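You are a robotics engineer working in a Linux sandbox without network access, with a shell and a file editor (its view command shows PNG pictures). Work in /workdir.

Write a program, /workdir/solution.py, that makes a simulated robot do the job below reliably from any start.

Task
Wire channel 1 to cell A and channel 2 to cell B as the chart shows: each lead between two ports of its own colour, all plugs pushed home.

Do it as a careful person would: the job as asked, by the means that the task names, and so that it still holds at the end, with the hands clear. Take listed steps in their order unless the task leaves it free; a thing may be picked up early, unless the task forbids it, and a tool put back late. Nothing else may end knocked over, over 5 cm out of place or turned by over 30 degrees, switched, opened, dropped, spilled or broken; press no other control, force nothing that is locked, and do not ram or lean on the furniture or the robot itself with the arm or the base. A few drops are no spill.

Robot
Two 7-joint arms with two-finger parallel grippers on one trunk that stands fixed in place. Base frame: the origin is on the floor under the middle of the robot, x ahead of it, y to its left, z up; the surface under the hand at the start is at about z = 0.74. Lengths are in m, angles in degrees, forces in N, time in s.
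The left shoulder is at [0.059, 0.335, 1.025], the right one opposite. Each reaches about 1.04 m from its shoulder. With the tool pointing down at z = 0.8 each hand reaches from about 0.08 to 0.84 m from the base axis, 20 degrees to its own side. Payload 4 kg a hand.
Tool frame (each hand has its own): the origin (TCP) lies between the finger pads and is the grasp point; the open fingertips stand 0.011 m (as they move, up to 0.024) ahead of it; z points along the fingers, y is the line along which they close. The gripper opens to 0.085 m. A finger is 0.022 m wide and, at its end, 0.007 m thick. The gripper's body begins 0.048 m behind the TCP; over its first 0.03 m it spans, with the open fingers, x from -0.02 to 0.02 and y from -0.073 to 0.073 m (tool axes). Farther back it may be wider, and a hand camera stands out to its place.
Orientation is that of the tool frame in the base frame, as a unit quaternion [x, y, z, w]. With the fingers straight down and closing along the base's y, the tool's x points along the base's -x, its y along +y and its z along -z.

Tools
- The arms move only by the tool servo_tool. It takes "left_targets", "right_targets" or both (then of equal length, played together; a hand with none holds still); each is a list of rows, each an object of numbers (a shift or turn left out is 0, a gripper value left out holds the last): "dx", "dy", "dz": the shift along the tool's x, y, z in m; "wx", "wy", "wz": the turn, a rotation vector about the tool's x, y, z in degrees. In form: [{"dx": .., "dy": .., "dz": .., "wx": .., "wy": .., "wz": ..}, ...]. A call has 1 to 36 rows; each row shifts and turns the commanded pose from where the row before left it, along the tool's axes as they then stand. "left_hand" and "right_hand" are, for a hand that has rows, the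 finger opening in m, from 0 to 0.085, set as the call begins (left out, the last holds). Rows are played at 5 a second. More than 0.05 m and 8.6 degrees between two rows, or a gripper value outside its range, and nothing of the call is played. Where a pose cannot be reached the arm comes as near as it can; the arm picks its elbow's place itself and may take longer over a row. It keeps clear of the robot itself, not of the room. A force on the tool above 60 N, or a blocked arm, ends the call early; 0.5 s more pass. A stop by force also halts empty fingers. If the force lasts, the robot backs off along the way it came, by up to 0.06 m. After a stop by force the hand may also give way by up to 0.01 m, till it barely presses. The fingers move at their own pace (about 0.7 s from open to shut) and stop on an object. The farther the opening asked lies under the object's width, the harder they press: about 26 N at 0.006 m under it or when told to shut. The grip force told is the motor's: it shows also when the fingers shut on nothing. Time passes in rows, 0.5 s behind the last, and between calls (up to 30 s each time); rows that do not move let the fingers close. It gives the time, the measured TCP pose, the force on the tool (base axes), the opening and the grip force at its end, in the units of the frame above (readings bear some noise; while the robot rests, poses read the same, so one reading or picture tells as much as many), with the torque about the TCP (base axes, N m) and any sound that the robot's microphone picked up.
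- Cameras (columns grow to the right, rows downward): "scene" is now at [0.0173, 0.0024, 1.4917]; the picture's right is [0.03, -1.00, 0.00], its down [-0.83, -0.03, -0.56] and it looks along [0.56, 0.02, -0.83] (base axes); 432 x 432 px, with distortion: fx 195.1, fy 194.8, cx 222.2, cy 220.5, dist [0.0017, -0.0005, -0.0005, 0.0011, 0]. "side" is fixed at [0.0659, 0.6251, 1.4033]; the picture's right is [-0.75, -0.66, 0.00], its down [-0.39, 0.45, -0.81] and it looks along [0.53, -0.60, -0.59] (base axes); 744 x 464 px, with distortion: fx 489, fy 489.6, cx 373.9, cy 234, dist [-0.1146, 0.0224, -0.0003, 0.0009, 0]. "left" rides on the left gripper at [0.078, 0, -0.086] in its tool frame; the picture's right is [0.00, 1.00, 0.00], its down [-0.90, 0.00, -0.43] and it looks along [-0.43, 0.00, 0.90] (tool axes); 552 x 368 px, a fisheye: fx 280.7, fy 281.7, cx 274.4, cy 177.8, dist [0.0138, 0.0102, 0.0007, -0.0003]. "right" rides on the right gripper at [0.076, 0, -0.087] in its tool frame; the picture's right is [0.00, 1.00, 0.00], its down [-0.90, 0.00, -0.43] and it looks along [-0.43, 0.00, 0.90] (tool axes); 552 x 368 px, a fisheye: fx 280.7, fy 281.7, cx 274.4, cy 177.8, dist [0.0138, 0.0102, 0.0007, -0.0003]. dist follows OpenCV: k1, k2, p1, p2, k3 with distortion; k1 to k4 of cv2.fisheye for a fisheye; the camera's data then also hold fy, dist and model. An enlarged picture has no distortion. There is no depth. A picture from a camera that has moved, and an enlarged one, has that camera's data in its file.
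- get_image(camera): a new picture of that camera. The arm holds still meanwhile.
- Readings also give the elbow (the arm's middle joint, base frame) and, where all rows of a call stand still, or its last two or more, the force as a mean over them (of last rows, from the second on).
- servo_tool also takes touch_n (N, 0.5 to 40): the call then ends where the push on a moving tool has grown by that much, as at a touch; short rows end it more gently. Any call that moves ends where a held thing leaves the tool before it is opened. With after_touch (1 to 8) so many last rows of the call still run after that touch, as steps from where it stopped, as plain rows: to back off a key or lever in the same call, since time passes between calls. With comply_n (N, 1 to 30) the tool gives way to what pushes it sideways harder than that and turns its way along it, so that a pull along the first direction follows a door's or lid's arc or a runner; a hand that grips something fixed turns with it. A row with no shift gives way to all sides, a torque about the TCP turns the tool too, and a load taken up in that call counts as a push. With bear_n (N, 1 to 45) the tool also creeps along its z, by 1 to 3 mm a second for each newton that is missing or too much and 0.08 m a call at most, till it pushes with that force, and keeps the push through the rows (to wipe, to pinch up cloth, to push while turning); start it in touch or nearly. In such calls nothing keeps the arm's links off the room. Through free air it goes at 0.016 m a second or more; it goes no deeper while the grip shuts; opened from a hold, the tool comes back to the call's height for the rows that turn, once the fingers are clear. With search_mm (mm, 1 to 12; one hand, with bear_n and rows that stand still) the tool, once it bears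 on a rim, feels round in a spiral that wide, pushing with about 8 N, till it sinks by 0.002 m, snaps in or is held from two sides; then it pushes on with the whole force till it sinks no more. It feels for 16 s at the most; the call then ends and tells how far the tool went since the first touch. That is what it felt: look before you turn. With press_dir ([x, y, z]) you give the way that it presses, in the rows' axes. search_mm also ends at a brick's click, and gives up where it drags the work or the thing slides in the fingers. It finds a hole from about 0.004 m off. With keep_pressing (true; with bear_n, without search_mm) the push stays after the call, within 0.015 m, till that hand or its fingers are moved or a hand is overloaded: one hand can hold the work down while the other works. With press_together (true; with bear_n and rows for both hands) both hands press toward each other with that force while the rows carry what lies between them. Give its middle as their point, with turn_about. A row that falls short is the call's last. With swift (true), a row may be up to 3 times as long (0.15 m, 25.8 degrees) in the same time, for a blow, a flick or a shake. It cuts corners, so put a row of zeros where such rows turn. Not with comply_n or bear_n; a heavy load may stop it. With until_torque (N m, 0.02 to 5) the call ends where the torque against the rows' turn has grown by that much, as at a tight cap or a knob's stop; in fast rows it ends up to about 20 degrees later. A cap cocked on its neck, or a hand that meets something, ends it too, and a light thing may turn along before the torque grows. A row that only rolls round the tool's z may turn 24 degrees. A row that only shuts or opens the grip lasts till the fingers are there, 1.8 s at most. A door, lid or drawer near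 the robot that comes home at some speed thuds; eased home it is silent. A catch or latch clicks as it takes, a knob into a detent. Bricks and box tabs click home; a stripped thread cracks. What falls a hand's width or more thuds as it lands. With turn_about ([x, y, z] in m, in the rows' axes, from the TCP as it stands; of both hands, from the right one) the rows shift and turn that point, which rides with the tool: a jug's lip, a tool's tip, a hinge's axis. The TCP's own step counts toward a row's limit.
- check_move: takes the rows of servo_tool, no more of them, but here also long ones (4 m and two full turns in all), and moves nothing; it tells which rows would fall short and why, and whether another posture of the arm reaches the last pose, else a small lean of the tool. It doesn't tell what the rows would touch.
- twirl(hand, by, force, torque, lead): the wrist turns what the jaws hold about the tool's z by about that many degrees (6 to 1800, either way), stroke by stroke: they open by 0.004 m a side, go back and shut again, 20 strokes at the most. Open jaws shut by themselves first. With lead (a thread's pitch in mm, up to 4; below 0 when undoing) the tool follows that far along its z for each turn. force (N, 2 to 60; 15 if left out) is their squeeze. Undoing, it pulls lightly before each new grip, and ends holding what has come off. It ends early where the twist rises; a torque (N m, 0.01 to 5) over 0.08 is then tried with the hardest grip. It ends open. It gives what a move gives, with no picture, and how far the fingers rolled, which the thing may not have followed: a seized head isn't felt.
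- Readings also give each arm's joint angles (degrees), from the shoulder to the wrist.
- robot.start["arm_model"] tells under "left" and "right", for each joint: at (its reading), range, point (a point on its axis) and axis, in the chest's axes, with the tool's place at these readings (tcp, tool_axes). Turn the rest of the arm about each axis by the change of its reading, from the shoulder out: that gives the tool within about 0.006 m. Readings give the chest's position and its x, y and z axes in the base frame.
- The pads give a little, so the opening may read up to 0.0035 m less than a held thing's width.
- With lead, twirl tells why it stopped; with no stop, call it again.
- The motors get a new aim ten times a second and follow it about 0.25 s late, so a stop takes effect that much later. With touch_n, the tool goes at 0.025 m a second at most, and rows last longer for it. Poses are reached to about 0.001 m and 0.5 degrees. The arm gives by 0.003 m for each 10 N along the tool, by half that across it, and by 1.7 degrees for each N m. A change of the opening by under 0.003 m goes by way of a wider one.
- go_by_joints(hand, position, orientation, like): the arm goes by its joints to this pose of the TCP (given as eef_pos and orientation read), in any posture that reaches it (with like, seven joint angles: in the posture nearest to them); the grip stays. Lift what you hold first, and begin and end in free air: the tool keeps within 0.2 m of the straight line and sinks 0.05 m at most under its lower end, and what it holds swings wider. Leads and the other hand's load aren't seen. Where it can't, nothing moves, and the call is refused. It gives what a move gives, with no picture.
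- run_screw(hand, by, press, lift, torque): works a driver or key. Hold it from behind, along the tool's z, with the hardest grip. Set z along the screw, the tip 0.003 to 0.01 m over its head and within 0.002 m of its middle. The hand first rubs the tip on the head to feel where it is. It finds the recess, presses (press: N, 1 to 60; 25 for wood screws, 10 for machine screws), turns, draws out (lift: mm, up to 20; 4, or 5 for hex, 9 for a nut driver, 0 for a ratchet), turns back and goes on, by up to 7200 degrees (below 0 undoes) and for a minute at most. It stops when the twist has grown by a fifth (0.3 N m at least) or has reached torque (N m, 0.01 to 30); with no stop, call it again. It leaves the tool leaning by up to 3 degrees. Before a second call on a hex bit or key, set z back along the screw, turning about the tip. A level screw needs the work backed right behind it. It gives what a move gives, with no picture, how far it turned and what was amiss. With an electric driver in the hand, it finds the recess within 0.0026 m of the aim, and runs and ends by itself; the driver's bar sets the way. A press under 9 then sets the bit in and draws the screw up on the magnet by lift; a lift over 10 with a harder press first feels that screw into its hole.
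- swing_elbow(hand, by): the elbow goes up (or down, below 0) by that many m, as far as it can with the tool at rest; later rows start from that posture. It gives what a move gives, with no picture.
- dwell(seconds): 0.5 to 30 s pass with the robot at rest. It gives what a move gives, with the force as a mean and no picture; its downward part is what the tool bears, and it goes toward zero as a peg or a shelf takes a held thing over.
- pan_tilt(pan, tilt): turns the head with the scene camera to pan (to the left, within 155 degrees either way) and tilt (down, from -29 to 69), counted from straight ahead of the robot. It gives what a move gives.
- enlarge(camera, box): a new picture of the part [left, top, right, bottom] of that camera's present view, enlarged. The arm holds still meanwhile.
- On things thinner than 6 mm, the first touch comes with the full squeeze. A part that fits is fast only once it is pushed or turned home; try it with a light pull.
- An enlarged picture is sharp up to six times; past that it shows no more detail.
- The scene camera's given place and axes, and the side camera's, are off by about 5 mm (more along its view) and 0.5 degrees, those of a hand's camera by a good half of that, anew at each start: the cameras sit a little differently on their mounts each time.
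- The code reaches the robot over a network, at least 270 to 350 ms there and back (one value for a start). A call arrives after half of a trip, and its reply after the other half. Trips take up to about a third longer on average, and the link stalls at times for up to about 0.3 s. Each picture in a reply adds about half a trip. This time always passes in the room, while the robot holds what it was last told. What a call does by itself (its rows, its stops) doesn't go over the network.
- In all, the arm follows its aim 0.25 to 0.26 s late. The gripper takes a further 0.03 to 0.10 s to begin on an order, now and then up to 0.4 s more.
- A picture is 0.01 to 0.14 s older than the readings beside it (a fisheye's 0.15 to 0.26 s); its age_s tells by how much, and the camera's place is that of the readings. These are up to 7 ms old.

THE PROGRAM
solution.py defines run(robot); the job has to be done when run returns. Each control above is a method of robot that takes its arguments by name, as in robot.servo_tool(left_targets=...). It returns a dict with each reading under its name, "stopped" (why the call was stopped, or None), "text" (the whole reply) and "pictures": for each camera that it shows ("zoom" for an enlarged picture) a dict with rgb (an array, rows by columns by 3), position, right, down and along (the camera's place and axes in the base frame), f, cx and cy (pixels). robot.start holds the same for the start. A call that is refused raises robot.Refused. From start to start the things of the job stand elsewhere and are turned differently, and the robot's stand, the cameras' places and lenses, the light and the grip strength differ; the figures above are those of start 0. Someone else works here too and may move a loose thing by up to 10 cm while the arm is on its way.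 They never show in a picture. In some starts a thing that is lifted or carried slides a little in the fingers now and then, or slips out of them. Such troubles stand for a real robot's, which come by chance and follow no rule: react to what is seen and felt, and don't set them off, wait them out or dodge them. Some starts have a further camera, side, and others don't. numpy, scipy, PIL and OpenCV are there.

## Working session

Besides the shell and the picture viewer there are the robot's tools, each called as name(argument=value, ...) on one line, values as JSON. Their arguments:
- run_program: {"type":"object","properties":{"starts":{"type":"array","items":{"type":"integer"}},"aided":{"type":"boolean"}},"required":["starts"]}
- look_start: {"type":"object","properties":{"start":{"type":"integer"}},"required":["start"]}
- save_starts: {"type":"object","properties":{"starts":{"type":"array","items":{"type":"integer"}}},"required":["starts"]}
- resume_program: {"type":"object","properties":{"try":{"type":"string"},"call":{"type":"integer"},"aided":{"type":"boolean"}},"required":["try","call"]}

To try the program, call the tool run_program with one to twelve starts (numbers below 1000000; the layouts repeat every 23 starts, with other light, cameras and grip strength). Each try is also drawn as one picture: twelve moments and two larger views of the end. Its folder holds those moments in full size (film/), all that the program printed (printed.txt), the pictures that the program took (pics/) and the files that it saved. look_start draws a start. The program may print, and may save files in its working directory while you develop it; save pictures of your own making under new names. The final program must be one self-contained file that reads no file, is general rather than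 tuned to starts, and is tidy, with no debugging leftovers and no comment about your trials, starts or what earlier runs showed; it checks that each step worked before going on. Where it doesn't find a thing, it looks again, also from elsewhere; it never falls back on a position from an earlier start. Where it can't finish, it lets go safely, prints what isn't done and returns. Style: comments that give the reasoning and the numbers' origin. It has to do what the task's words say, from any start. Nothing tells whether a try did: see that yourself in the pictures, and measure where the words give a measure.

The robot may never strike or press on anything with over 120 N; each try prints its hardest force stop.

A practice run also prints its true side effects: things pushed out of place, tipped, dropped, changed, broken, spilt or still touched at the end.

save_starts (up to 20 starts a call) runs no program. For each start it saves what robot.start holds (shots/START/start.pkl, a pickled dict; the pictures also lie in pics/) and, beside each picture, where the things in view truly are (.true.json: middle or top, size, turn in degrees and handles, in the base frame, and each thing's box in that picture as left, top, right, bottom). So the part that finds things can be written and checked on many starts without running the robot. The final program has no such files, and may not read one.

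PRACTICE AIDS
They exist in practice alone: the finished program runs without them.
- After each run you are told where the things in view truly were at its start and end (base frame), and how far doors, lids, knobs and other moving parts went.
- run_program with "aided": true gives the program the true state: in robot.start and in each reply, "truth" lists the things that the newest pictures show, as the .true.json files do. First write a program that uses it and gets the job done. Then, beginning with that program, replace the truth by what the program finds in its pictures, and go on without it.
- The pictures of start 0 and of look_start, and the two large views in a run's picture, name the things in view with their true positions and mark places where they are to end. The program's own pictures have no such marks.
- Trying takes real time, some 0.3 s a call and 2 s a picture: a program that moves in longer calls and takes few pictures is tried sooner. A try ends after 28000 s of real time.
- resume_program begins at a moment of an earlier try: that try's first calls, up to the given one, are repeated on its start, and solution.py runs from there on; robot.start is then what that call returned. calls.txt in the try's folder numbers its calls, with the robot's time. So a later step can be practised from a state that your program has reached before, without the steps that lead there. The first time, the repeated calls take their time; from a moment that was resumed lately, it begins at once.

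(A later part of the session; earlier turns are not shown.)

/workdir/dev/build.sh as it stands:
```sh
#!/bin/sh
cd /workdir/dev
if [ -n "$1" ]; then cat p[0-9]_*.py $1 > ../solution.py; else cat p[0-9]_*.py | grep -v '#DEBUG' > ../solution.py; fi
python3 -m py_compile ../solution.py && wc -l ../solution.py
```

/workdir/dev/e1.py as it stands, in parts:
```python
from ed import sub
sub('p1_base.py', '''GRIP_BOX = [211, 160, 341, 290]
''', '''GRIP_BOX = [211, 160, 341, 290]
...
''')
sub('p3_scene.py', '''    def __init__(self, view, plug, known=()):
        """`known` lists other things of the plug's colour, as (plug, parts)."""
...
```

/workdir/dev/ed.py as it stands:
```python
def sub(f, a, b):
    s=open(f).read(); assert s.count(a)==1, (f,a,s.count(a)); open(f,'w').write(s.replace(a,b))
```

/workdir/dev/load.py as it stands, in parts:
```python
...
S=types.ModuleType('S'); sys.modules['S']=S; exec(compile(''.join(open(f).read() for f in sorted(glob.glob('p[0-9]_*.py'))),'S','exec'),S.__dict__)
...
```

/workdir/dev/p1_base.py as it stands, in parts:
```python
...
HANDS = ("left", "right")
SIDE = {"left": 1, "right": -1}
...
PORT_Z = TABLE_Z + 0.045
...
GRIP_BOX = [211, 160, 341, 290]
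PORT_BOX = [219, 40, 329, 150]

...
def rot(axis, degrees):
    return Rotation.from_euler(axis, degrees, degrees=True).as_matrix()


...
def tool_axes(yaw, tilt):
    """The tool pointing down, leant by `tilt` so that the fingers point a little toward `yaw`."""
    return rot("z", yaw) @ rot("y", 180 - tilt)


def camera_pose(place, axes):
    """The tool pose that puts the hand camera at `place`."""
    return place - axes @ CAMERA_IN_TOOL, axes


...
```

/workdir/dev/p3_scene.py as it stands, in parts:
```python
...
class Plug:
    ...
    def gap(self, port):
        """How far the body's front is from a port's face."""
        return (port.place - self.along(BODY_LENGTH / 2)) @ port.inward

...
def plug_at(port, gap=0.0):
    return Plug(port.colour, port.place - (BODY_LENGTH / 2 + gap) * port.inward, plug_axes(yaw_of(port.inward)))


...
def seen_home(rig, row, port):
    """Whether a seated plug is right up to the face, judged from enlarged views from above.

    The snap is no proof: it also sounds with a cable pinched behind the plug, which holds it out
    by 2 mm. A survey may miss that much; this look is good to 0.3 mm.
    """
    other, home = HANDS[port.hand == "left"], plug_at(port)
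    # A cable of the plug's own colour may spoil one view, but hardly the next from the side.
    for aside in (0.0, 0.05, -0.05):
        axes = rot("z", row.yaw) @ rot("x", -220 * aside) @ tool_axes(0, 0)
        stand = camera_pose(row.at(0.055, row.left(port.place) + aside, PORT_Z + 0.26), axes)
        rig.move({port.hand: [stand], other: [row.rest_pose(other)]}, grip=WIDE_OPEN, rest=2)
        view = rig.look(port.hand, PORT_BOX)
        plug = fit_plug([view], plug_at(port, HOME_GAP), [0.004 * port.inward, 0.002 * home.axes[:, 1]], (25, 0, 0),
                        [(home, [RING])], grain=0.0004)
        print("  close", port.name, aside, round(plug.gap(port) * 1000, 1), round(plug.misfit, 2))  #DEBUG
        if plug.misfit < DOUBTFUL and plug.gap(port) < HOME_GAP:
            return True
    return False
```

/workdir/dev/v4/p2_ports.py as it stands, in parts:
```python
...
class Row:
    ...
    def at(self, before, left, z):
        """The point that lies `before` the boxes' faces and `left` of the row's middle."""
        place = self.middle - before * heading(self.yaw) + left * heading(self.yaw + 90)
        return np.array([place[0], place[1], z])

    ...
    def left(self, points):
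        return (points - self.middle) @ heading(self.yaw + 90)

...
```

run_program(starts=[19,17,18,14,15], aided=true)

```text
start 19: the program ran to its end; ended at 89 s after 52 calls; force stops 0; side effects: none; picture: runs/018_start19/film.png
truly, at the start (base frame, m): red patch lead middle [0.438, 0.082, 0.743]; red banana plug middle [0.559, 0.059, 0.746], turned -107.0 degrees; red banana plug middle [0.516, 0.017, 0.746], turned -109.0 degrees; green patch lead middle [0.457, 0.344, 0.743]; green banana plug middle [0.563, 0.384, 0.746], turned -80.0 degrees; green banana plug middle [0.57, 0.343, 0.746], turned -80.0 degrees; yellow patch lead middle [0.525, -0.03, 0.743]; yellow banana plug middle [0.636, -0.013, 0.746], turned -92.0 degrees; yellow banana plug middle [0.635, -0.055, 0.746], turned -92.0 degrees; red patch lead middle [0.452, 0.179, 0.744]; red banana plug middle [0.542, 0.251, 0.746], turned -60.0 degrees; red banana plug middle [0.556, 0.212, 0.746], turned -62.0 degrees; green patch lead middle [0.483, -0.217, 0.743]; green banana plug middle [0.575, -0.151, 0.746], turned -65.0 degrees; green banana plug middle [0.592, -0.189, 0.746], turned -65.0 degrees; yellow patch lead middle [0.441, 0.117, 0.744]
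truly, at the end (base frame, m): red patch lead middle [0.438, 0.082, 0.743]; red banana plug middle [0.559, 0.059, 0.746], turned -107.0 degrees; red banana plug middle [0.516, 0.017, 0.746], turned -109.0 degrees; green patch lead middle [0.457, 0.344, 0.743]; green banana plug middle [0.563, 0.384, 0.746], turned -80.0 degrees; green banana plug middle [0.57, 0.343, 0.746], turned -80.0 degrees; yellow patch lead middle [0.525, -0.03, 0.743]; yellow banana plug middle [0.636, -0.013, 0.746], turned -92.0 degrees; yellow banana plug middle [0.635, -0.055, 0.746], turned -92.0 degrees; red patch lead middle [0.452, 0.179, 0.744]; red banana plug middle [0.542, 0.251, 0.746], turned -60.0 degrees; red banana plug middle [0.556, 0.212, 0.746], turned -62.0 degrees; green patch lead middle [0.483, -0.217, 0.743]; green banana plug middle [0.575, -0.151, 0.746], turned -65.0 degrees; green banana plug middle [0.592, -0.189, 0.746], turned -65.0 degrees; yellow patch lead middle [0.441, 0.117, 0.744]
6 0.0 0.061 None [0.4082, -0.1506, 1.1748] [-0.6 -0.3  0.8]
6 0.05 0.09 None [0.4057, -0.1421, 1.1733] [-0.1  0.   0.3]
7 0.0 0.008 None [0.4216, -0.1671, 1.1646] [ 0.2 -0.3  0.3]
7 0.05 0.026 None [0.4236, -0.1655, 1.1615] [-0.2 -0.1  0.4]
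8 0.05 0.031 None [0.4258, -0.1669, 1.1666] [-0.4 -0.4  0.4]
6 0.0 0.061 None [0.4118, -0.1405, 1.1725] [-0.3  0.5 -0.5]
6 0.05 0.089 None [0.4106, -0.1434, 1.1718] [ 0.3 -0.2  0. ]
5 0.0 0.004 None [0.4332, 0.2934, 1.2199] [ 0.5 -0.9  0.5]
done [0.67  0.094 0.785]

start 17: the program ran to its end; ended at 92 s after 52 calls; force stops 0; side effects: none; picture: runs/018_start17/film.png
truly, at the start (base frame, m): red patch lead middle [0.526, -0.12, 0.743]; red banana plug middle [0.636, -0.142, 0.746], turned -112.0 degrees; red banana plug middle [0.62, -0.181, 0.746], turned -112.0 degrees; green patch lead middle [0.52, 0.112, 0.743]; green banana plug middle [0.631, 0.142, 0.746], turned -81.0 degrees; green banana plug middle [0.629, 0.103, 0.746], turned -82.0 degrees; yellow patch lead middle [0.48, -0.25, 0.743]; yellow banana plug middle [0.589, -0.223, 0.746], turned -87.0 degrees; yellow banana plug middle [0.592, -0.265, 0.746], turned -87.0 degrees; red patch lead middle [0.508, 0.056, 0.743]; red banana plug middle [0.614, 0.045, 0.746], turned -111.0 degrees; red banana plug middle [0.613, 0.005, 0.746], turned -106.0 degrees; green patch lead middle [0.51, -0.41, 0.743]; green banana plug middle [0.606, -0.35, 0.746], turned -68.0 degrees; green banana plug middle [0.621, -0.389, 0.746], turned -68.0 degrees; yellow patch lead middle [0.479, -0.039, 0.743]
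truly, at the end (base frame, m): red patch lead middle [0.526, -0.12, 0.743]; red banana plug middle [0.636, -0.142, 0.746], turned -112.0 degrees; red banana plug middle [0.62, -0.181, 0.746], turned -112.0 degrees; green patch lead middle [0.52, 0.112, 0.743]; green banana plug middle [0.631, 0.142, 0.746], turned -81.0 degrees; green banana plug middle [0.629, 0.103, 0.746], turned -82.0 degrees; yellow patch lead middle [0.48, -0.25, 0.743]; yellow banana plug middle [0.589, -0.223, 0.746], turned -87.0 degrees; yellow banana plug middle [0.592, -0.265, 0.746], turned -87.0 degrees; red patch lead middle [0.508, 0.056, 0.743]; red banana plug middle [0.614, 0.045, 0.746], turned -111.0 degrees; red banana plug middle [0.613, 0.005, 0.746], turned -106.0 degrees; green patch lead middle [0.51, -0.41, 0.743]; green banana plug middle [0.606, -0.35, 0.746], turned -68.0 degrees; green banana plug middle [0.621, -0.389, 0.746], turned -68.0 degrees; yellow patch lead middle [0.479, -0.039, 0.743]
5 0.0 0.075 None [0.376, 0.1048, 1.1822] [-0.5  0.7  0.2]
5 0.05 0.025 None [0.4066, 0.1443, 1.1741] [-0.3 -0.5 -0.9]
5 -0.05 0.068 None [0.4032, 0.1408, 1.1818] [-0.4  0.  -0.5]
6 0.05 0.034 None [0.3962, -0.1158, 1.1601] [ 0.2  1.3 -0.2]
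7 0.05 0.013 None [0.402, -0.1173, 1.1438] [ 0.5 -0.4 -0.1]
6 0.05 0.033 None [0.4, -0.1163, 1.1486] [ 1.3 -0.2 -0.8]
5 0.0 0.068 None [0.406, 0.1362, 1.1737] [-0.2 -1.  -0.5]
5 0.05 0.023 None [0.4112, 0.1535, 1.1726] [ 0.6  0.1 -0.2]
5 -0.05 0.081 None [0.4118, 0.1476, 1.172] [-0.1 -0.2 -0.6]
done [ 0.67  -0.106  0.785]

start 18: the program ran to its end; ended at 84 s after 52 calls; force stops 0; side effects: none; picture: runs/018_start18/film.png
truly, at the start (base frame, m): red patch lead middle [0.574, -0.002, 0.743]; red banana plug middle [0.658, 0.074, 0.746], turned -57.0 degrees; red banana plug middle [0.679, 0.038, 0.746], turned -60.0 degrees; green patch lead middle [0.525, 0.274, 0.743]; green banana plug middle [0.612, 0.345, 0.746], turned -62.0 degrees; green banana plug middle [0.633, 0.308, 0.746], turned -62.0 degrees; yellow patch lead middle [0.53, -0.082, 0.746]; yellow banana plug middle [0.618, -0.01, 0.748], turned -64.0 degrees; yellow banana plug middle [0.643, -0.062, 0.746], turned -68.0 degrees; red patch lead middle [0.49, 0.227, 0.743]; red banana plug middle [0.598, 0.26, 0.746], turned -82.0 degrees; red banana plug middle [0.603, 0.218, 0.746], turned -83.0 degrees; green patch lead middle [0.586, -0.099, 0.743]; green banana plug middle [0.691, -0.14, 0.746], turned -122.0 degrees; green banana plug middle [0.669, -0.175, 0.746], turned -122.0 degrees; yellow patch lead middle [0.579, 0.185, 0.743]
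truly, at the end (base frame, m): red patch lead middle [0.574, -0.002, 0.743]; red banana plug middle [0.658, 0.074, 0.746], turned -57.0 degrees; red banana plug middle [0.679, 0.038, 0.746], turned -60.0 degrees; green patch lead middle [0.525, 0.274, 0.743]; green banana plug middle [0.612, 0.345, 0.746], turned -62.0 degrees; green banana plug middle [0.633, 0.308, 0.746], turned -62.0 degrees; yellow patch lead middle [0.53, -0.082, 0.746]; yellow banana plug middle [0.618, -0.01, 0.748], turned -64.0 degrees; yellow banana plug middle [0.643, -0.062, 0.746], turned -68.0 degrees; red patch lead middle [0.49, 0.227, 0.743]; red banana plug middle [0.598, 0.26, 0.746], turned -82.0 degrees; red banana plug middle [0.603, 0.218, 0.746], turned -83.0 degrees; green patch lead middle [0.586, -0.099, 0.743]; green banana plug middle [0.691, -0.14, 0.746], turned -122.0 degrees; green banana plug middle [0.669, -0.175, 0.746], turned -122.0 degrees; yellow patch lead middle [0.579, 0.185, 0.743]
5 0.0 0.021 None [0.4395, 0.2218, 1.1727] [1.2 0.  0. ]
5 -0.05 0.049 None [0.45, 0.2484, 1.1652] [ 0.1  1.2 -1. ]
6 0.0 0.118 None [0.4188, -0.1781, 1.1812] [ 0.3 -0.2 -0.2]
6 0.05 0.146 None [0.4182, -0.1724, 1.1799] [-0.3 -1.  -0.2]
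6 -0.05 0.086 None [0.4237, -0.1821, 1.1828] [ 0.3 -0.2  0.9]
7 0.0 0.078 None [0.4191, -0.1714, 1.1759] [-0.6  0.4  0.2]
7 0.05 0.103 None [0.4203, -0.1705, 1.1752] [ 1.  -0.3  0. ]
7 -0.05 0.054 None [0.4208, -0.1751, 1.1729] [-0.4  0.6 -0.1]
8 0.0 0.051 None [0.4211, -0.1711, 1.1741] [ 0.5 -0.4 -0.3]
8 0.05 0.066 None [0.4211, -0.1711, 1.1741] [ 0.2 -0.3  0.4]
8 -0.05 0.046 None [0.4248, -0.1805, 1.1667] [-1.1  0.4 -0.8]
11 0.05 0.033 None [0.4487, -0.2549, 1.1681] [-0.9  0.5 -0.5]
6 0.0 0.121 None [0.421, -0.1801, 1.1847] [ 0.9 -0.1 -1.1]
6 0.05 0.15 None [0.4217, -0.1756, 1.1802] [-0.6 -0.3  0.2]
6 -0.05 0.088 None [0.4175, -0.1775, 1.1776] [-0.3 -0.3  0.5]
5 0.0 0.024 None [0.4449, 0.24, 1.1711] [-0.9 -0.5  0.2]
5 -0.05 0.06 None [0.4481, 0.2631, 1.168] [-0.4  0.6 -0.1]
done [0.72  0.094 0.785]

start 14: the program ran to its end; ended at 93 s after 52 calls; force stops 0; side effects: none; picture: runs/018_start14/film.png
truly, at the start (base frame, m): red patch lead middle [0.445, -0.193, 0.743]; red banana plug middle [0.538, -0.129, 0.746], turned -66.0 degrees; red banana plug middle [0.555, -0.167, 0.746], turned -66.0 degrees; green patch lead middle [0.434, 0.192, 0.743]; green banana plug middle [0.546, 0.176, 0.746], turned -109.0 degrees; green banana plug middle [0.532, 0.136, 0.746], turned -109.0 degrees; yellow patch lead middle [0.395, -0.269, 0.743]; yellow banana plug middle [0.494, -0.216, 0.746], turned -73.0 degrees; yellow banana plug middle [0.507, -0.256, 0.746], turned -73.0 degrees; red patch lead middle [0.458, 0.115, 0.743]; red banana plug middle [0.564, 0.077, 0.746], turned -121.0 degrees; red banana plug middle [0.543, 0.041, 0.746], turned -121.0 degrees; green patch lead middle [0.465, -0.323, 0.743]; green banana plug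 middle [0.578, -0.313, 0.746], turned -96.0 degrees; green banana plug middle [0.573, -0.355, 0.746], turned -96.0 degrees; yellow patch lead middle [0.473, -0.103, 0.743]
truly, at the end (base frame, m): red patch lead middle [0.445, -0.193, 0.743]; red banana plug middle [0.538, -0.129, 0.746], turned -66.0 degrees; red banana plug middle [0.555, -0.167, 0.746], turned -66.0 degrees; green patch lead middle [0.434, 0.192, 0.743]; green banana plug middle [0.546, 0.176, 0.746], turned -109.0 degrees; green banana plug middle [0.532, 0.136, 0.746], turned -109.0 degrees; yellow patch lead middle [0.395, -0.269, 0.743]; yellow banana plug middle [0.494, -0.216, 0.746], turned -73.0 degrees; yellow banana plug middle [0.507, -0.256, 0.746], turned -73.0 degrees; red patch lead middle [0.458, 0.115, 0.743]; red banana plug middle [0.564, 0.077, 0.746], turned -121.0 degrees; red banana plug middle [0.543, 0.041, 0.746], turned -121.0 degrees; green patch lead middle [0.465, -0.323, 0.743]; green banana plug middle [0.578, -0.313, 0.746], turned -96.0 degrees; green banana plug middle [0.573, -0.355, 0.746], turned -96.0 degrees; yellow patch lead middle [0.473, -0.103, 0.743]
5 0.0 0.017 None [0.3841, 0.1095, 1.1741] [ 0.4  0.3 -0.1]
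5 -0.05 0.04 None [0.3933, 0.1178, 1.1673] [ 0.1 -0.1 -1. ]
5 0.0 0.014 None [0.3892, 0.112, 1.1671] [ 0.3 -0.1  0.7]
5 -0.05 0.041 None [0.3925, 0.1212, 1.1734] [-0.1 -0.1  0.2]
done [ 0.619 -0.105  0.785]

start 15: the program ran to its end; ended at 89 s after 52 calls; force stops 0; side effects: none; picture: runs/018_start15/film.png
truly, at the start (base frame, m): red patch lead middle [0.498, -0.022, 0.743]; red banana plug middle [0.61, -0.012, 0.746], turned -96.0 degrees; red banana plug middle [0.606, -0.054, 0.746], turned -96.0 degrees; green patch lead middle [0.526, 0.294, 0.743]; green banana plug middle [0.633, 0.258, 0.746], turned -119.0 degrees; green banana plug middle [0.613, 0.222, 0.746], turned -119.0 degrees; yellow patch lead middle [0.591, -0.165, 0.745]; yellow banana plug middle [0.692, -0.117, 0.746], turned -75.0 degrees; yellow banana plug middle [0.703, -0.158, 0.746], turned -75.0 degrees; red patch lead middle [0.56, 0.152, 0.743]; red banana plug middle [0.673, 0.156, 0.746], turned -99.0 degrees; red banana plug middle [0.667, 0.114, 0.746], turned -99.0 degrees; green patch lead middle [0.464, -0.169, 0.742]; green banana plug middle [0.575, -0.149, 0.746], turned -91.0 degrees; green banana plug middle [0.574, -0.191, 0.746], turned -91.0 degrees; yellow patch lead middle [0.573, 0.017, 0.743]
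truly, at the end (base frame, m): red patch lead middle [0.498, -0.022, 0.743]; red banana plug middle [0.61, -0.012, 0.746], turned -96.0 degrees; red banana plug middle [0.606, -0.054, 0.746], turned -96.0 degrees; green patch lead middle [0.526, 0.294, 0.743]; green banana plug middle [0.633, 0.258, 0.746], turned -119.0 degrees; green banana plug middle [0.613, 0.222, 0.746], turned -119.0 degrees; yellow patch lead middle [0.591, -0.165, 0.745]; yellow banana plug middle [0.692, -0.117, 0.746], turned -75.0 degrees; yellow banana plug middle [0.703, -0.158, 0.746], turned -75.0 degrees; red patch lead middle [0.56, 0.152, 0.743]; red banana plug middle [0.673, 0.156, 0.746], turned -99.0 degrees; red banana plug middle [0.667, 0.114, 0.746], turned -99.0 degrees; green patch lead middle [0.464, -0.169, 0.742]; green banana plug middle [0.575, -0.149, 0.746], turned -91.0 degrees; green banana plug middle [0.574, -0.191, 0.746], turned -91.0 degrees; yellow patch lead middle [0.573, 0.017, 0.743]
5 0.0 0.06 None [0.4159, 0.1655, 1.1818] [-0.2 -0.6 -0.4]
5 0.05 0.047 None [0.4207, 0.1756, 1.1767] [-0.1  0.1 -0.3]
5 -0.05 0.071 None [0.4207, 0.1756, 1.1767] [-0.3 -0.4  0.3]
6 0.0 0.068 None [0.4315, -0.206, 1.1719] [ 0.5  0.7 -0.4]
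6 0.05 0.095 None [0.4316, -0.204, 1.176] [-0.3 -0.7 -0.5]
6 -0.05 0.031 None [0.4352, -0.2126, 1.1733] [-0.4  0.  -0.3]
7 0.0 0.026 None [0.436, -0.2116, 1.1705] [-0.2 -0.7  0.4]
7 0.05 0.049 None [0.4391, -0.2046, 1.1706] [-0.1 -0.5  0.1]
8 0.0 0.008 None [0.4485, -0.2513, 1.1659] [0.7 0.3 0.5]
8 0.05 0.025 None [0.4463, -0.2457, 1.1689] [ 0.2  0.5 -0.5]
6 0.0 0.068 None [0.4341, -0.2046, 1.1702] [0.5 0.  0.4]
6 0.05 0.096 None [0.433, -0.2036, 1.1737] [ 0.7  0.3 -0.7]
6 -0.05 0.032 None [0.4349, -0.2058, 1.1713] [ 0.6  0.4 -0.7]
5 0.0 0.071 None [0.4308, 0.2043, 1.182] [-0.8  0.  -0.4]
5 0.05 0.035 None [0.4344, 0.2075, 1.1744] [-0.3  0.   0.9]
5 -0.05 0.091 None [0.4334, 0.2055, 1.172] [-0.2 -0.2  0.4]
done [ 0.72  -0.004  0.785]
```

```bash
cd /workdir/dev && cat > e2.py <<'E'
from ed import sub
sub('p1_base.py', 'PORT_BOX = [219, 40, 329, 150]', 'PORT_BOX = [219, 18, 329, 128]')
sub('p3_scene.py', '''    other, home = HANDS[port.hand == "left"], plug_at(port)
    # A cable of the plug's own colour may spoil one view, but hardly the next from the side.
    for aside in (0.0, 0.05, -0.05):
        axes = rot("z", row.yaw) @ rot("x", -220 * aside) @ tool_axes(0, 0)
        stand = camera_pose(row.at(0.055, row.left(port.place) + aside, PORT_Z + 0.26), axes)
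''', '''    other, home = HANDS[port.hand == "left"], plug_at(port)
    # Leant toward its own side, the hand reaches every port and still looks across the gap.
    # A cable of the plug's colour may spoil one view, but hardly all three.
    for lean in np.array([22, 10, 34]) * SIDE[port.hand]:
        turn = rot("z", row.yaw) @ rot("x", -lean)
        stand = camera_pose(port.place + turn @ [-0.085, 0, 0.26], turn @ tool_axes(0, 10))
''')
sub('p3_scene.py','port.name, aside, round','port.name, lean, round')
E
python3 e2.py && ./build.sh rec.py && tail -24 p3_scene.py && python3 - <<'E'
from load import *
# wrist distance from the shoulder and lowest finger corner for all ports of the extreme layouts
worst=0;low=9
for fx in (0.62,0.72):
  for my in (-0.106,0.096):
    for k,off in enumerate(np.add.outer(S.TRIPLE_OFFSETS,[.042,0,-.042]).ravel()):
        side=1 if k<6 else -1
        out=[]
        for lean in np.array([22,10,34])*side:
            turn=S.rot('x',-lean); p,ax=S.camera_pose(np.array([fx,my+off,.785])+turn@[-0.085,0,0.26],turn@S.tool_axes(0,10))
            w=p-0.303*ax[:,2]; out.append(np.linalg.norm(w-[.059,.335*side,1.025]))
            low=min(low,min((p+ax@[x,y,0.012])[2] for x in(-.011,.011) for y in (-.05,.05)))
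        if k in (0,5,6,11): print(fx,my,k,np.round(out,3),p.round(3))
print(low)
E
```

```text
1764 ../solution.py
        scene = Scene(row, views + survey_views(rig, row, shift), ports, joined)
    return scene


def seen_home(rig, row, port):
    """Whether a seated plug is right up to the face, judged from enlarged views from above.

    The snap is no proof: it also sounds with a cable pinched behind the plug, which holds it out
    by 2 mm. A survey may miss that much; this look is good to 0.3 mm.
    """
    other, home = HANDS[port.hand == "left"], plug_at(port)
    # Leant toward its own side, the hand reaches every port and still looks across the gap.
    # A cable of the plug's colour may spoil one view, but hardly all three.
    for lean in np.array([22, 10, 34]) * SIDE[port.hand]:
        turn = rot("z", row.yaw) @ rot("x", -lean)
        stand = camera_pose(port.place + turn @ [-0.085, 0, 0.26], turn @ tool_axes(0, 10))
        rig.move({port.hand: [stand], other: [row.rest_pose(other)]}, grip=WIDE_OPEN, rest=2)
        view = rig.look(port.hand, PORT_BOX)
        plug = fit_plug([view], plug_at(port, HOME_GAP), [0.004 * port.inward, 0.002 * home.axes[:, 1]], (25, 0, 0),
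                        [(home, [RING])], grain=0.0004)
        print("  close", port.name, lean, round(plug.gap(port) * 1000, 1), round(plug.misfit, 2))  #DEBUG
        if plug.misfit < DOUBTFUL and plug.gap(port) < HOME_GAP:
            return True
    return False
0.62 -0.106 0 [0.556 0.573 0.55 ] [0.626 0.274 0.941]
0.62 -0.106 5 [0.6   0.653 0.556] [0.626 0.033 0.941]
0.62 -0.106 6 [0.556 0.578 0.545] [ 0.626 -0.245  0.941]
0.62 -0.106 11 [0.601 0.582 0.626] [ 0.626 -0.486  0.941]
0.62 0.096 0 [0.597 0.58  0.621] [0.626 0.476 0.941]
0.62 0.096 5 [0.556 0.58  0.544] [0.626 0.235 0.941]
0.62 0.096 6 [0.596 0.648 0.554] [ 0.626 -0.043  0.941]
0.62 0.096 11 [0.556 0.572 0.552] [ 0.626 -0.284  0.941]
0.72 -0.106 0 [0.65  0.664 0.644] [0.726 0.274 0.941]
0.72 -0.106 5 [0.687 0.734 0.65 ] [0.726 0.033 0.941]
0.72 -0.106 6 [0.65  0.668 0.64 ] [ 0.726 -0.245  0.941]
0.72 -0.106 11 [0.688 0.672 0.71 ] [ 0.726 -0.486  0.941]
0.72 0.096 0 [0.685 0.67  0.706] [0.726 0.476 0.941]
0.72 0.096 5 [0.65  0.67  0.639] [0.726 0.235 0.941]
0.72 0.096 6 [0.684 0.73  0.648] [ 0.726 -0.043  0.941]
0.72 0.096 11 [0.65  0.663 0.646] [ 0.726 -0.284  0.941]
0.9015902974759432
```

```bash
cd /workdir/dev && sed -i 's/\[-0.085, 0, 0.26\]/[-0.085, 0, 0.27]/' p3_scene.py && ./build.sh rec.py
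```

```text
1764 ../solution.py
```

run_program(starts=[11519,13819,16119,9219,11503,11521,11518,11517,11500,11507])

```text
start 11519: the program ran to its end; ended at 824 s after 386 calls; force stops 0; side effects: none; picture: runs/019_start11519/film.png
truly, at the start (base frame, m): red patch lead middle [0.438, 0.082, 0.743]; red banana plug middle [0.559, 0.058, 0.746], turned -107.0 degrees; red banana plug middle [0.516, 0.017, 0.746], turned -109.0 degrees; green patch lead middle [0.458, 0.343, 0.743]; green banana plug middle [0.563, 0.384, 0.746], turned -80.0 degrees; green banana plug middle [0.57, 0.343, 0.746], turned -80.0 degrees; yellow patch lead middle [0.525, -0.031, 0.743]; yellow banana plug middle [0.636, -0.013, 0.746], turned -92.0 degrees; yellow banana plug middle [0.635, -0.055, 0.746], turned -92.0 degrees; red patch lead middle [0.452, 0.179, 0.744]; red banana plug middle [0.542, 0.251, 0.746], turned -60.0 degrees; red banana plug middle [0.556, 0.212, 0.746], turned -62.0 degrees; green patch lead middle [0.483, -0.217, 0.743]; green banana plug middle [0.575, -0.151, 0.746], turned -65.0 degrees; green banana plug middle [0.592, -0.189, 0.746], turned -65.0 degrees; yellow patch lead middle [0.441, 0.117, 0.744]
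truly, at the end (base frame, m): red patch lead middle [0.61, -0.022, 0.786]; red banana plug middle [0.658, 0.062, 0.785], turned -90.0 degrees; red banana plug middle [0.658, -0.178, 0.785], turned -92.0 degrees; green patch lead middle [0.553, 0.227, 0.764]; green banana plug middle [0.658, 0.285, 0.785], turned -90.0 degrees; green banana plug middle [0.658, 0.17, 0.785], turned -90.0 degrees; yellow patch lead middle [0.553, -0.079, 0.764]; yellow banana plug middle [0.658, -0.022, 0.785], turned -90.0 degrees; yellow banana plug middle [0.658, -0.137, 0.785], turned -90.0 degrees; red patch lead middle [0.553, 0.271, 0.765]; red banana plug middle [0.658, 0.327, 0.785], turned -90.0 degrees; red banana plug middle [0.658, 0.212, 0.785], turned -90.0 degrees; green patch lead middle [0.552, -0.037, 0.765]; green banana plug middle [0.658, 0.02, 0.785], turned -90.0 degrees; green banana plug middle [0.658, -0.095, 0.785], turned -90.0 degrees; yellow patch lead middle [0.596, 0.221, 0.778]
All twelve plugs are home. 13 tasks 0 setbacks

start 13819: the program ran to its end; ended at 859 s after 398 calls; force stops 0; side effects: none; picture: runs/019_start13819/film.png
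truly, at the start (base frame, m): red patch lead middle [0.438, 0.082, 0.743]; red banana plug middle [0.559, 0.059, 0.746], turned -107.0 degrees; red banana plug middle [0.516, 0.017, 0.746], turned -109.0 degrees; green patch lead middle [0.457, 0.344, 0.743]; green banana plug middle [0.563, 0.384, 0.746], turned -80.0 degrees; green banana plug middle [0.57, 0.343, 0.746], turned -80.0 degrees; yellow patch lead middle [0.525, -0.03, 0.743]; yellow banana plug middle [0.636, -0.013, 0.746], turned -92.0 degrees; yellow banana plug middle [0.635, -0.055, 0.746], turned -92.0 degrees; red patch lead middle [0.452, 0.179, 0.744]; red banana plug middle [0.542, 0.251, 0.746], turned -60.0 degrees; red banana plug middle [0.556, 0.212, 0.746], turned -62.0 degrees; green patch lead middle [0.483, -0.217, 0.743]; green banana plug middle [0.575, -0.151, 0.746], turned -65.0 degrees; green banana plug middle [0.592, -0.189, 0.746], turned -65.0 degrees; yellow patch lead middle [0.441, 0.117, 0.744]
truly, at the end (base frame, m): red patch lead middle [0.609, -0.021, 0.786]; red banana plug middle [0.658, 0.063, 0.785], turned -91.0 degrees; red banana plug middle [0.658, -0.178, 0.785], turned -92.0 degrees; green patch lead middle [0.553, 0.229, 0.764]; green banana plug middle [0.658, 0.285, 0.785], turned -90.0 degrees; green banana plug middle [0.658, 0.17, 0.785], turned -90.0 degrees; yellow patch lead middle [0.553, -0.078, 0.764]; yellow banana plug middle [0.658, -0.022, 0.785], turned -90.0 degrees; yellow banana plug middle [0.658, -0.137, 0.785], turned -90.0 degrees; red patch lead middle [0.553, 0.266, 0.765]; red banana plug middle [0.658, 0.327, 0.785], turned -89.0 degrees; red banana plug middle [0.658, 0.212, 0.785], turned -90.0 degrees; green patch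 lead middle [0.552, -0.037, 0.765]; green banana plug middle [0.658, 0.02, 0.785], turned -90.0 degrees; green banana plug middle [0.658, -0.095, 0.785], turned -90.0 degrees; yellow patch lead middle [0.596, 0.221, 0.777]
All twelve plugs are home. 13 tasks 0 setbacks

start 16119: the program ran to its end; ended at 868 s after 392 calls; force stops 0; side effects: none; picture: runs/019_start16119/film.png
truly, at the start (base frame, m): red patch lead middle [0.438, 0.082, 0.743]; red banana plug middle [0.559, 0.059, 0.746], turned -107.0 degrees; red banana plug middle [0.516, 0.017, 0.746], turned -109.0 degrees; green patch lead middle [0.457, 0.344, 0.743]; green banana plug middle [0.563, 0.384, 0.746], turned -80.0 degrees; green banana plug middle [0.57, 0.343, 0.746], turned -80.0 degrees; yellow patch lead middle [0.525, -0.03, 0.743]; yellow banana plug middle [0.636, -0.013, 0.746], turned -92.0 degrees; yellow banana plug middle [0.635, -0.055, 0.746], turned -92.0 degrees; red patch lead middle [0.452, 0.179, 0.744]; red banana plug middle [0.542, 0.251, 0.746], turned -60.0 degrees; red banana plug middle [0.556, 0.212, 0.746], turned -62.0 degrees; green patch lead middle [0.483, -0.217, 0.743]; green banana plug middle [0.575, -0.151, 0.746], turned -65.0 degrees; green banana plug middle [0.592, -0.189, 0.746], turned -65.0 degrees; yellow patch lead middle [0.441, 0.117, 0.744]
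truly, at the end (base frame, m): red patch lead middle [0.601, -0.024, 0.781]; red banana plug middle [0.658, 0.062, 0.785], turned -90.0 degrees; red banana plug middle [0.658, -0.178, 0.785], turned -92.0 degrees; green patch lead middle [0.585, 0.176, 0.773]; green banana plug middle [0.658, 0.285, 0.785], turned -90.0 degrees; green banana plug middle [0.658, 0.169, 0.785], turned -88.0 degrees; yellow patch lead middle [0.553, -0.078, 0.763]; yellow banana plug middle [0.658, -0.022, 0.785], turned -90.0 degrees; yellow banana plug middle [0.658, -0.137, 0.785], turned -90.0 degrees; red patch lead middle [0.563, 0.239, 0.766]; red banana plug middle [0.658, 0.327, 0.785], turned -90.0 degrees; red banana plug middle [0.658, 0.212, 0.785], turned -90.0 degrees; green patch lead middle [0.553, -0.037, 0.764]; green banana plug middle [0.658, 0.02, 0.785], turned -90.0 degrees; green banana plug middle [0.658, -0.095, 0.785], turned -90.0 degrees; yellow patch lead middle [0.573, 0.246, 0.767]
All twelve plugs are home. 13 tasks 0 setbacks

start 9219: the program ran to its end; ended at 1427 s after 673 calls; force stops 0; side effects: none; picture: runs/019_start9219/film.png
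truly, at the start (base frame, m): red patch lead middle [0.438, 0.082, 0.743]; red banana plug middle [0.559, 0.059, 0.746], turned -107.0 degrees; red banana plug middle [0.516, 0.017, 0.746], turned -109.0 degrees; green patch lead middle [0.457, 0.344, 0.743]; green banana plug middle [0.563, 0.384, 0.746], turned -80.0 degrees; green banana plug middle [0.57, 0.343, 0.746], turned -80.0 degrees; yellow patch lead middle [0.525, -0.03, 0.743]; yellow banana plug middle [0.636, -0.013, 0.746], turned -92.0 degrees; yellow banana plug middle [0.635, -0.055, 0.746], turned -92.0 degrees; red patch lead middle [0.452, 0.179, 0.744]; red banana plug middle [0.542, 0.251, 0.746], turned -60.0 degrees; red banana plug middle [0.556, 0.212, 0.746], turned -62.0 degrees; green patch lead middle [0.483, -0.217, 0.743]; green banana plug middle [0.575, -0.151, 0.746], turned -65.0 degrees; green banana plug middle [0.592, -0.189, 0.746], turned -65.0 degrees; yellow patch lead middle [0.441, 0.117, 0.744]
truly, at the end (base frame, m): red patch lead middle [0.607, -0.023, 0.776]; red banana plug middle [0.658, 0.062, 0.785], turned -90.0 degrees; red banana plug middle [0.658, -0.178, 0.785], turned -92.0 degrees; green patch lead middle [0.583, 0.181, 0.776]; green banana plug middle [0.658, 0.285, 0.785], turned -89.0 degrees; green banana plug middle [0.658, 0.169, 0.785], turned -88.0 degrees; yellow patch lead middle [0.554, -0.068, 0.766]; yellow banana plug middle [0.658, -0.022, 0.785], turned -90.0 degrees; yellow banana plug middle [0.659, -0.137, 0.785], turned -90.0 degrees; red patch lead middle [0.553, 0.265, 0.765]; red banana plug middle [0.658, 0.327, 0.785], turned -90.0 degrees; red banana plug middle [0.658, 0.212, 0.785], turned -90.0 degrees; green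 patch lead middle [0.554, -0.047, 0.765]; green banana plug middle [0.658, 0.02, 0.785], turned -90.0 degrees; green banana plug middle [0.658, -0.095, 0.785], turned -90.0 degrees; yellow patch lead middle [0.581, 0.237, 0.77]
All twelve plugs are home. 27 tasks 11 setbacks

start 11503: the program ran to its end; ended at 861 s after 404 calls; force stops 0; side effects: none; picture: runs/019_start11503/film.png
truly, at the start (base frame, m): red patch lead middle [0.396, -0.02, 0.743]; red banana plug middle [0.506, 0.006, 0.746], turned -85.0 degrees; red banana plug middle [0.507, -0.037, 0.746], turned -88.0 degrees; green patch lead middle [0.411, 0.286, 0.743]; green banana plug middle [0.52, 0.316, 0.746], turned -86.0 degrees; green banana plug middle [0.523, 0.274, 0.746], turned -86.0 degrees; yellow patch lead middle [0.386, -0.123, 0.743]; yellow banana plug middle [0.493, -0.086, 0.746], turned -82.0 degrees; yellow banana plug middle [0.499, -0.128, 0.746], turned -82.0 degrees; red patch lead middle [0.456, 0.166, 0.743]; red banana plug middle [0.558, 0.213, 0.746], turned -76.0 degrees; red banana plug middle [0.569, 0.172, 0.746], turned -76.0 degrees; green patch lead middle [0.478, -0.261, 0.743]; green banana plug middle [0.583, -0.22, 0.746], turned -80.0 degrees; green banana plug middle [0.591, -0.262, 0.746], turned -80.0 degrees; yellow patch lead middle [0.422, 0.009, 0.744]
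truly, at the end (base frame, m): red patch lead middle [0.548, -0.08, 0.778]; red banana plug middle [0.608, 0.013, 0.785], turned -92.0 degrees; red banana plug middle [0.608, -0.228, 0.785], turned -91.0 degrees; green patch lead middle [0.504, 0.191, 0.767]; green banana plug middle [0.608, 0.235, 0.785], turned -90.0 degrees; green banana plug middle [0.608, 0.12, 0.785], turned -90.0 degrees; yellow patch lead middle [0.505, -0.134, 0.764]; yellow banana plug middle [0.608, -0.072, 0.785], turned -90.0 degrees; yellow banana plug middle [0.608, -0.187, 0.785], turned -90.0 degrees; red patch lead middle [0.503, 0.211, 0.766]; red banana plug middle [0.608, 0.277, 0.785], turned -90.0 degrees; red banana plug middle [0.608, 0.162, 0.785], turned -90.0 degrees; green patch lead middle [0.503, -0.088, 0.764]; green banana plug middle [0.608, -0.03, 0.785], turned -90.0 degrees; green banana plug middle [0.608, -0.145, 0.785], turned -90.0 degrees; yellow patch lead middle [0.559, 0.163, 0.786]
All twelve plugs are home. 13 tasks 0 setbacks

start 11521: the program ran to its end; ended at 886 s after 418 calls; force stops 0; side effects: none; picture: runs/019_start11521/film.png
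truly, at the start (base frame, m): red patch lead middle [0.494, 0.046, 0.746]; red banana plug middle [0.604, 0.02, 0.746], turned -114.0 degrees; red banana plug middle [0.584, -0.023, 0.746], turned -116.0 degrees; green patch lead middle [0.517, 0.273, 0.743]; green banana plug middle [0.614, 0.329, 0.746], turned -71.0 degrees; green banana plug middle [0.628, 0.29, 0.746], turned -71.0 degrees; yellow patch lead middle [0.531, -0.106, 0.743]; yellow banana plug middle [0.642, -0.089, 0.746], turned -90.0 degrees; yellow banana plug middle [0.642, -0.131, 0.746], turned -90.0 degrees; red patch lead middle [0.518, 0.179, 0.743]; red banana plug middle [0.628, 0.205, 0.746], turned -88.0 degrees; red banana plug middle [0.63, 0.163, 0.746], turned -88.0 degrees; green patch lead middle [0.426, -0.221, 0.743]; green banana plug middle [0.51, -0.145, 0.746], turned -59.0 degrees; green banana plug middle [0.532, -0.181, 0.746], turned -59.0 degrees; yellow patch lead middle [0.533, 0.061, 0.743]
truly, at the end (base frame, m): red patch lead middle [0.598, -0.079, 0.782]; red banana plug middle [0.658, 0.013, 0.785], turned -92.0 degrees; red banana plug middle [0.659, -0.228, 0.785], turned -91.0 degrees; green patch lead middle [0.554, 0.192, 0.766]; green banana plug middle [0.658, 0.235, 0.785], turned -90.0 degrees; green banana plug middle [0.658, 0.12, 0.785], turned -90.0 degrees; yellow patch lead middle [0.553, -0.128, 0.764]; yellow banana plug middle [0.658, -0.072, 0.785], turned -90.0 degrees; yellow banana plug middle [0.658, -0.187, 0.785], turned -90.0 degrees; red patch lead middle [0.553, 0.209, 0.764]; red banana plug middle [0.658, 0.277, 0.785], turned -90.0 degrees; red banana plug middle [0.658, 0.162, 0.785], turned -90.0 degrees; green patch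 lead middle [0.553, -0.088, 0.764]; green banana plug middle [0.658, -0.03, 0.785], turned -90.0 degrees; green banana plug middle [0.658, -0.145, 0.785], turned -90.0 degrees; yellow patch lead middle [0.608, 0.163, 0.787]
All twelve plugs are home. 14 tasks 0 setbacks

start 11518: the program ran to its end; ended at 961 s after 456 calls; force stops 0; side effects: none; picture: runs/019_start11518/film.png
truly, at the start (base frame, m): red patch lead middle [0.574, -0.002, 0.743]; red banana plug middle [0.658, 0.074, 0.746], turned -57.0 degrees; red banana plug middle [0.679, 0.038, 0.746], turned -60.0 degrees; green patch lead middle [0.525, 0.274, 0.743]; green banana plug middle [0.612, 0.345, 0.746], turned -62.0 degrees; green banana plug middle [0.633, 0.308, 0.746], turned -62.0 degrees; yellow patch lead middle [0.53, -0.082, 0.746]; yellow banana plug middle [0.618, -0.01, 0.748], turned -64.0 degrees; yellow banana plug middle [0.643, -0.062, 0.746], turned -68.0 degrees; red patch lead middle [0.49, 0.227, 0.743]; red banana plug middle [0.598, 0.26, 0.746], turned -82.0 degrees; red banana plug middle [0.603, 0.218, 0.746], turned -83.0 degrees; green patch lead middle [0.586, -0.099, 0.743]; green banana plug middle [0.691, -0.14, 0.746], turned -122.0 degrees; green banana plug middle [0.669, -0.175, 0.746], turned -122.0 degrees; yellow patch lead middle [0.579, 0.185, 0.743]
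truly, at the end (base frame, m): red patch lead middle [0.624, -0.058, 0.77]; red banana plug middle [0.708, 0.062, 0.785], turned -90.0 degrees; red banana plug middle [0.708, -0.179, 0.785], turned -90.0 degrees; green patch lead middle [0.603, 0.228, 0.765]; green banana plug middle [0.708, 0.285, 0.785], turned -90.0 degrees; green banana plug middle [0.708, 0.17, 0.785], turned -90.0 degrees; yellow patch lead middle [0.612, -0.075, 0.766]; yellow banana plug middle [0.708, -0.022, 0.785], turned -90.0 degrees; yellow banana plug middle [0.708, -0.137, 0.785], turned -90.0 degrees; red patch lead middle [0.603, 0.267, 0.763]; red banana plug middle [0.708, 0.327, 0.785], turned -90.0 degrees; red banana plug middle [0.708, 0.212, 0.785], turned -90.0 degrees; green patch lead middle [0.603, -0.042, 0.763]; green banana plug middle [0.708, 0.02, 0.785], turned -90.0 degrees; green banana plug middle [0.708, -0.095, 0.785], turned -90.0 degrees; yellow patch lead middle [0.621, 0.247, 0.771]
All twelve plugs are home. 16 tasks 0 setbacks

start 11517: the program ran to its end; ended at 1348 s after 607 calls; force stops 0; side effects: none; picture: runs/019_start11517/film.png
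truly, at the start (base frame, m): red patch lead middle [0.526, -0.12, 0.743]; red banana plug middle [0.636, -0.141, 0.746], turned -112.0 degrees; red banana plug middle [0.62, -0.18, 0.746], turned -112.0 degrees; green patch lead middle [0.52, 0.112, 0.743]; green banana plug middle [0.631, 0.142, 0.746], turned -81.0 degrees; green banana plug middle [0.629, 0.103, 0.746], turned -82.0 degrees; yellow patch lead middle [0.48, -0.25, 0.743]; yellow banana plug middle [0.589, -0.223, 0.746], turned -87.0 degrees; yellow banana plug middle [0.592, -0.265, 0.746], turned -87.0 degrees; red patch lead middle [0.508, 0.056, 0.743]; red banana plug middle [0.614, 0.045, 0.746], turned -111.0 degrees; red banana plug middle [0.613, 0.005, 0.746], turned -106.0 degrees; green patch lead middle [0.511, -0.41, 0.743]; green banana plug middle [0.606, -0.349, 0.746], turned -68.0 degrees; green banana plug middle [0.621, -0.389, 0.746], turned -68.0 degrees; yellow patch lead middle [0.479, -0.038, 0.743]
truly, at the end (base frame, m): red patch lead middle [0.571, -0.257, 0.77]; red banana plug middle [0.658, -0.138, 0.785], turned -90.0 degrees; red banana plug middle [0.659, -0.379, 0.785], turned -90.0 degrees; green patch lead middle [0.56, 0.026, 0.762]; green banana plug middle [0.658, 0.085, 0.785], turned -90.0 degrees; green banana plug middle [0.658, -0.03, 0.785], turned -90.0 degrees; yellow patch lead middle [0.555, -0.282, 0.759]; yellow banana plug middle [0.658, -0.222, 0.785], turned -90.0 degrees; yellow banana plug middle [0.658, -0.337, 0.785], turned -90.0 degrees; red patch lead middle [0.56, 0.044, 0.776]; red banana plug middle [0.658, 0.127, 0.785], turned -90.0 degrees; red banana plug middle [0.658, 0.012, 0.785], turned -90.0 degrees; green patch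 lead middle [0.555, -0.23, 0.764]; green banana plug middle [0.658, -0.18, 0.785], turned -90.0 degrees; green banana plug middle [0.658, -0.295, 0.785], turned -90.0 degrees; yellow patch lead middle [0.57, 0.049, 0.775]
All twelve plugs are home. 24 tasks 9 setbacks

start 11500: the program ran to its end; ended at 940 s after 458 calls; force stops 0; side effects: none; picture: runs/019_start11500/film.png
truly, at the start (base frame, m): red patch lead middle [0.456, -0.055, 0.745]; red banana plug middle [0.536, 0.013, 0.746], turned -64.0 degrees; red banana plug middle [0.56, -0.005, 0.746], turned -57.0 degrees; green patch lead middle [0.45, 0.352, 0.743]; green banana plug middle [0.562, 0.341, 0.746], turned -107.0 degrees; green banana plug middle [0.55, 0.301, 0.746], turned -107.0 degrees; yellow patch lead middle [0.459, -0.068, 0.743]; yellow banana plug middle [0.581, -0.081, 0.746], turned -100.0 degrees; yellow banana plug middle [0.547, -0.116, 0.746], turned -99.0 degrees; red patch lead middle [0.395, 0.221, 0.743]; red banana plug middle [0.509, 0.228, 0.746], turned -97.0 degrees; red banana plug middle [0.501, 0.187, 0.746], turned -95.0 degrees; green patch lead middle [0.385, -0.178, 0.743]; green banana plug middle [0.498, -0.174, 0.746], turned -98.0 degrees; green banana plug middle [0.492, -0.215, 0.746], turned -99.0 degrees; yellow patch lead middle [0.465, 0.161, 0.743]
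truly, at the end (base frame, m): red patch lead middle [0.521, -0.107, 0.77]; red banana plug middle [0.608, 0.012, 0.785], turned -90.0 degrees; red banana plug middle [0.609, -0.229, 0.785], turned -90.0 degrees; green patch lead middle [0.502, 0.179, 0.765]; green banana plug middle [0.608, 0.235, 0.785], turned -90.0 degrees; green banana plug middle [0.608, 0.12, 0.785], turned -90.0 degrees; yellow patch lead middle [0.506, -0.116, 0.763]; yellow banana plug middle [0.608, -0.072, 0.785], turned -90.0 degrees; yellow banana plug middle [0.608, -0.187, 0.785], turned -90.0 degrees; red patch lead middle [0.507, 0.207, 0.764]; red banana plug middle [0.608, 0.277, 0.785], turned -90.0 degrees; red banana plug middle [0.608, 0.162, 0.785], turned -90.0 degrees; green patch lead middle [0.506, -0.092, 0.765]; green banana plug middle [0.608, -0.03, 0.785], turned -90.0 degrees; green banana plug middle [0.608, -0.145, 0.785], turned -90.0 degrees; yellow patch lead middle [0.521, 0.198, 0.771]
All twelve plugs are home. 17 tasks 3 setbacks

start 11507: the program ran to its end; ended at 908 s after 451 calls; force stops 0; side effects: none; picture: runs/019_start11507/film.png
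truly, at the start (base frame, m): red patch lead middle [0.57, -0.017, 0.743]; red banana plug middle [0.676, 0.022, 0.746], turned -81.0 degrees; red banana plug middle [0.683, -0.02, 0.746], turned -81.0 degrees; green patch lead middle [0.577, 0.222, 0.743]; green banana plug middle [0.655, 0.303, 0.746], turned -58.0 degrees; green banana plug middle [0.679, 0.268, 0.746], turned -55.0 degrees; yellow patch lead middle [0.517, -0.121, 0.743]; yellow banana plug middle [0.615, -0.065, 0.746], turned -69.0 degrees; yellow banana plug middle [0.627, -0.106, 0.746], turned -74.0 degrees; red patch lead middle [0.525, 0.211, 0.745]; red banana plug middle [0.631, 0.21, 0.748], turned -104.0 degrees; red banana plug middle [0.635, 0.173, 0.746], turned -104.0 degrees; green patch lead middle [0.52, -0.201, 0.743]; green banana plug middle [0.62, -0.15, 0.746], turned -72.0 degrees; green banana plug middle [0.632, -0.189, 0.746], turned -77.0 degrees; yellow patch lead middle [0.532, 0.115, 0.743]
truly, at the end (base frame, m): red patch lead middle [0.621, -0.107, 0.77]; red banana plug middle [0.708, 0.012, 0.785], turned -90.0 degrees; red banana plug middle [0.708, -0.229, 0.785], turned -90.0 degrees; green patch lead middle [0.605, 0.192, 0.765]; green banana plug middle [0.708, 0.235, 0.785], turned -90.0 degrees; green banana plug middle [0.708, 0.12, 0.785], turned -90.0 degrees; yellow patch lead middle [0.606, -0.119, 0.761]; yellow banana plug middle [0.708, -0.072, 0.785], turned -90.0 degrees; yellow banana plug middle [0.709, -0.187, 0.785], turned -90.0 degrees; red patch lead middle [0.604, 0.209, 0.763]; red banana plug middle [0.708, 0.277, 0.785], turned -90.0 degrees; red banana plug middle [0.708, 0.162, 0.785], turned -89.0 degrees; green patch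 lead middle [0.605, -0.099, 0.764]; green banana plug middle [0.708, -0.03, 0.785], turned -90.0 degrees; green banana plug middle [0.708, -0.145, 0.785], turned -90.0 degrees; yellow patch lead middle [0.624, 0.192, 0.772]
All twelve plugs are home. 14 tasks 0 setbacks
```

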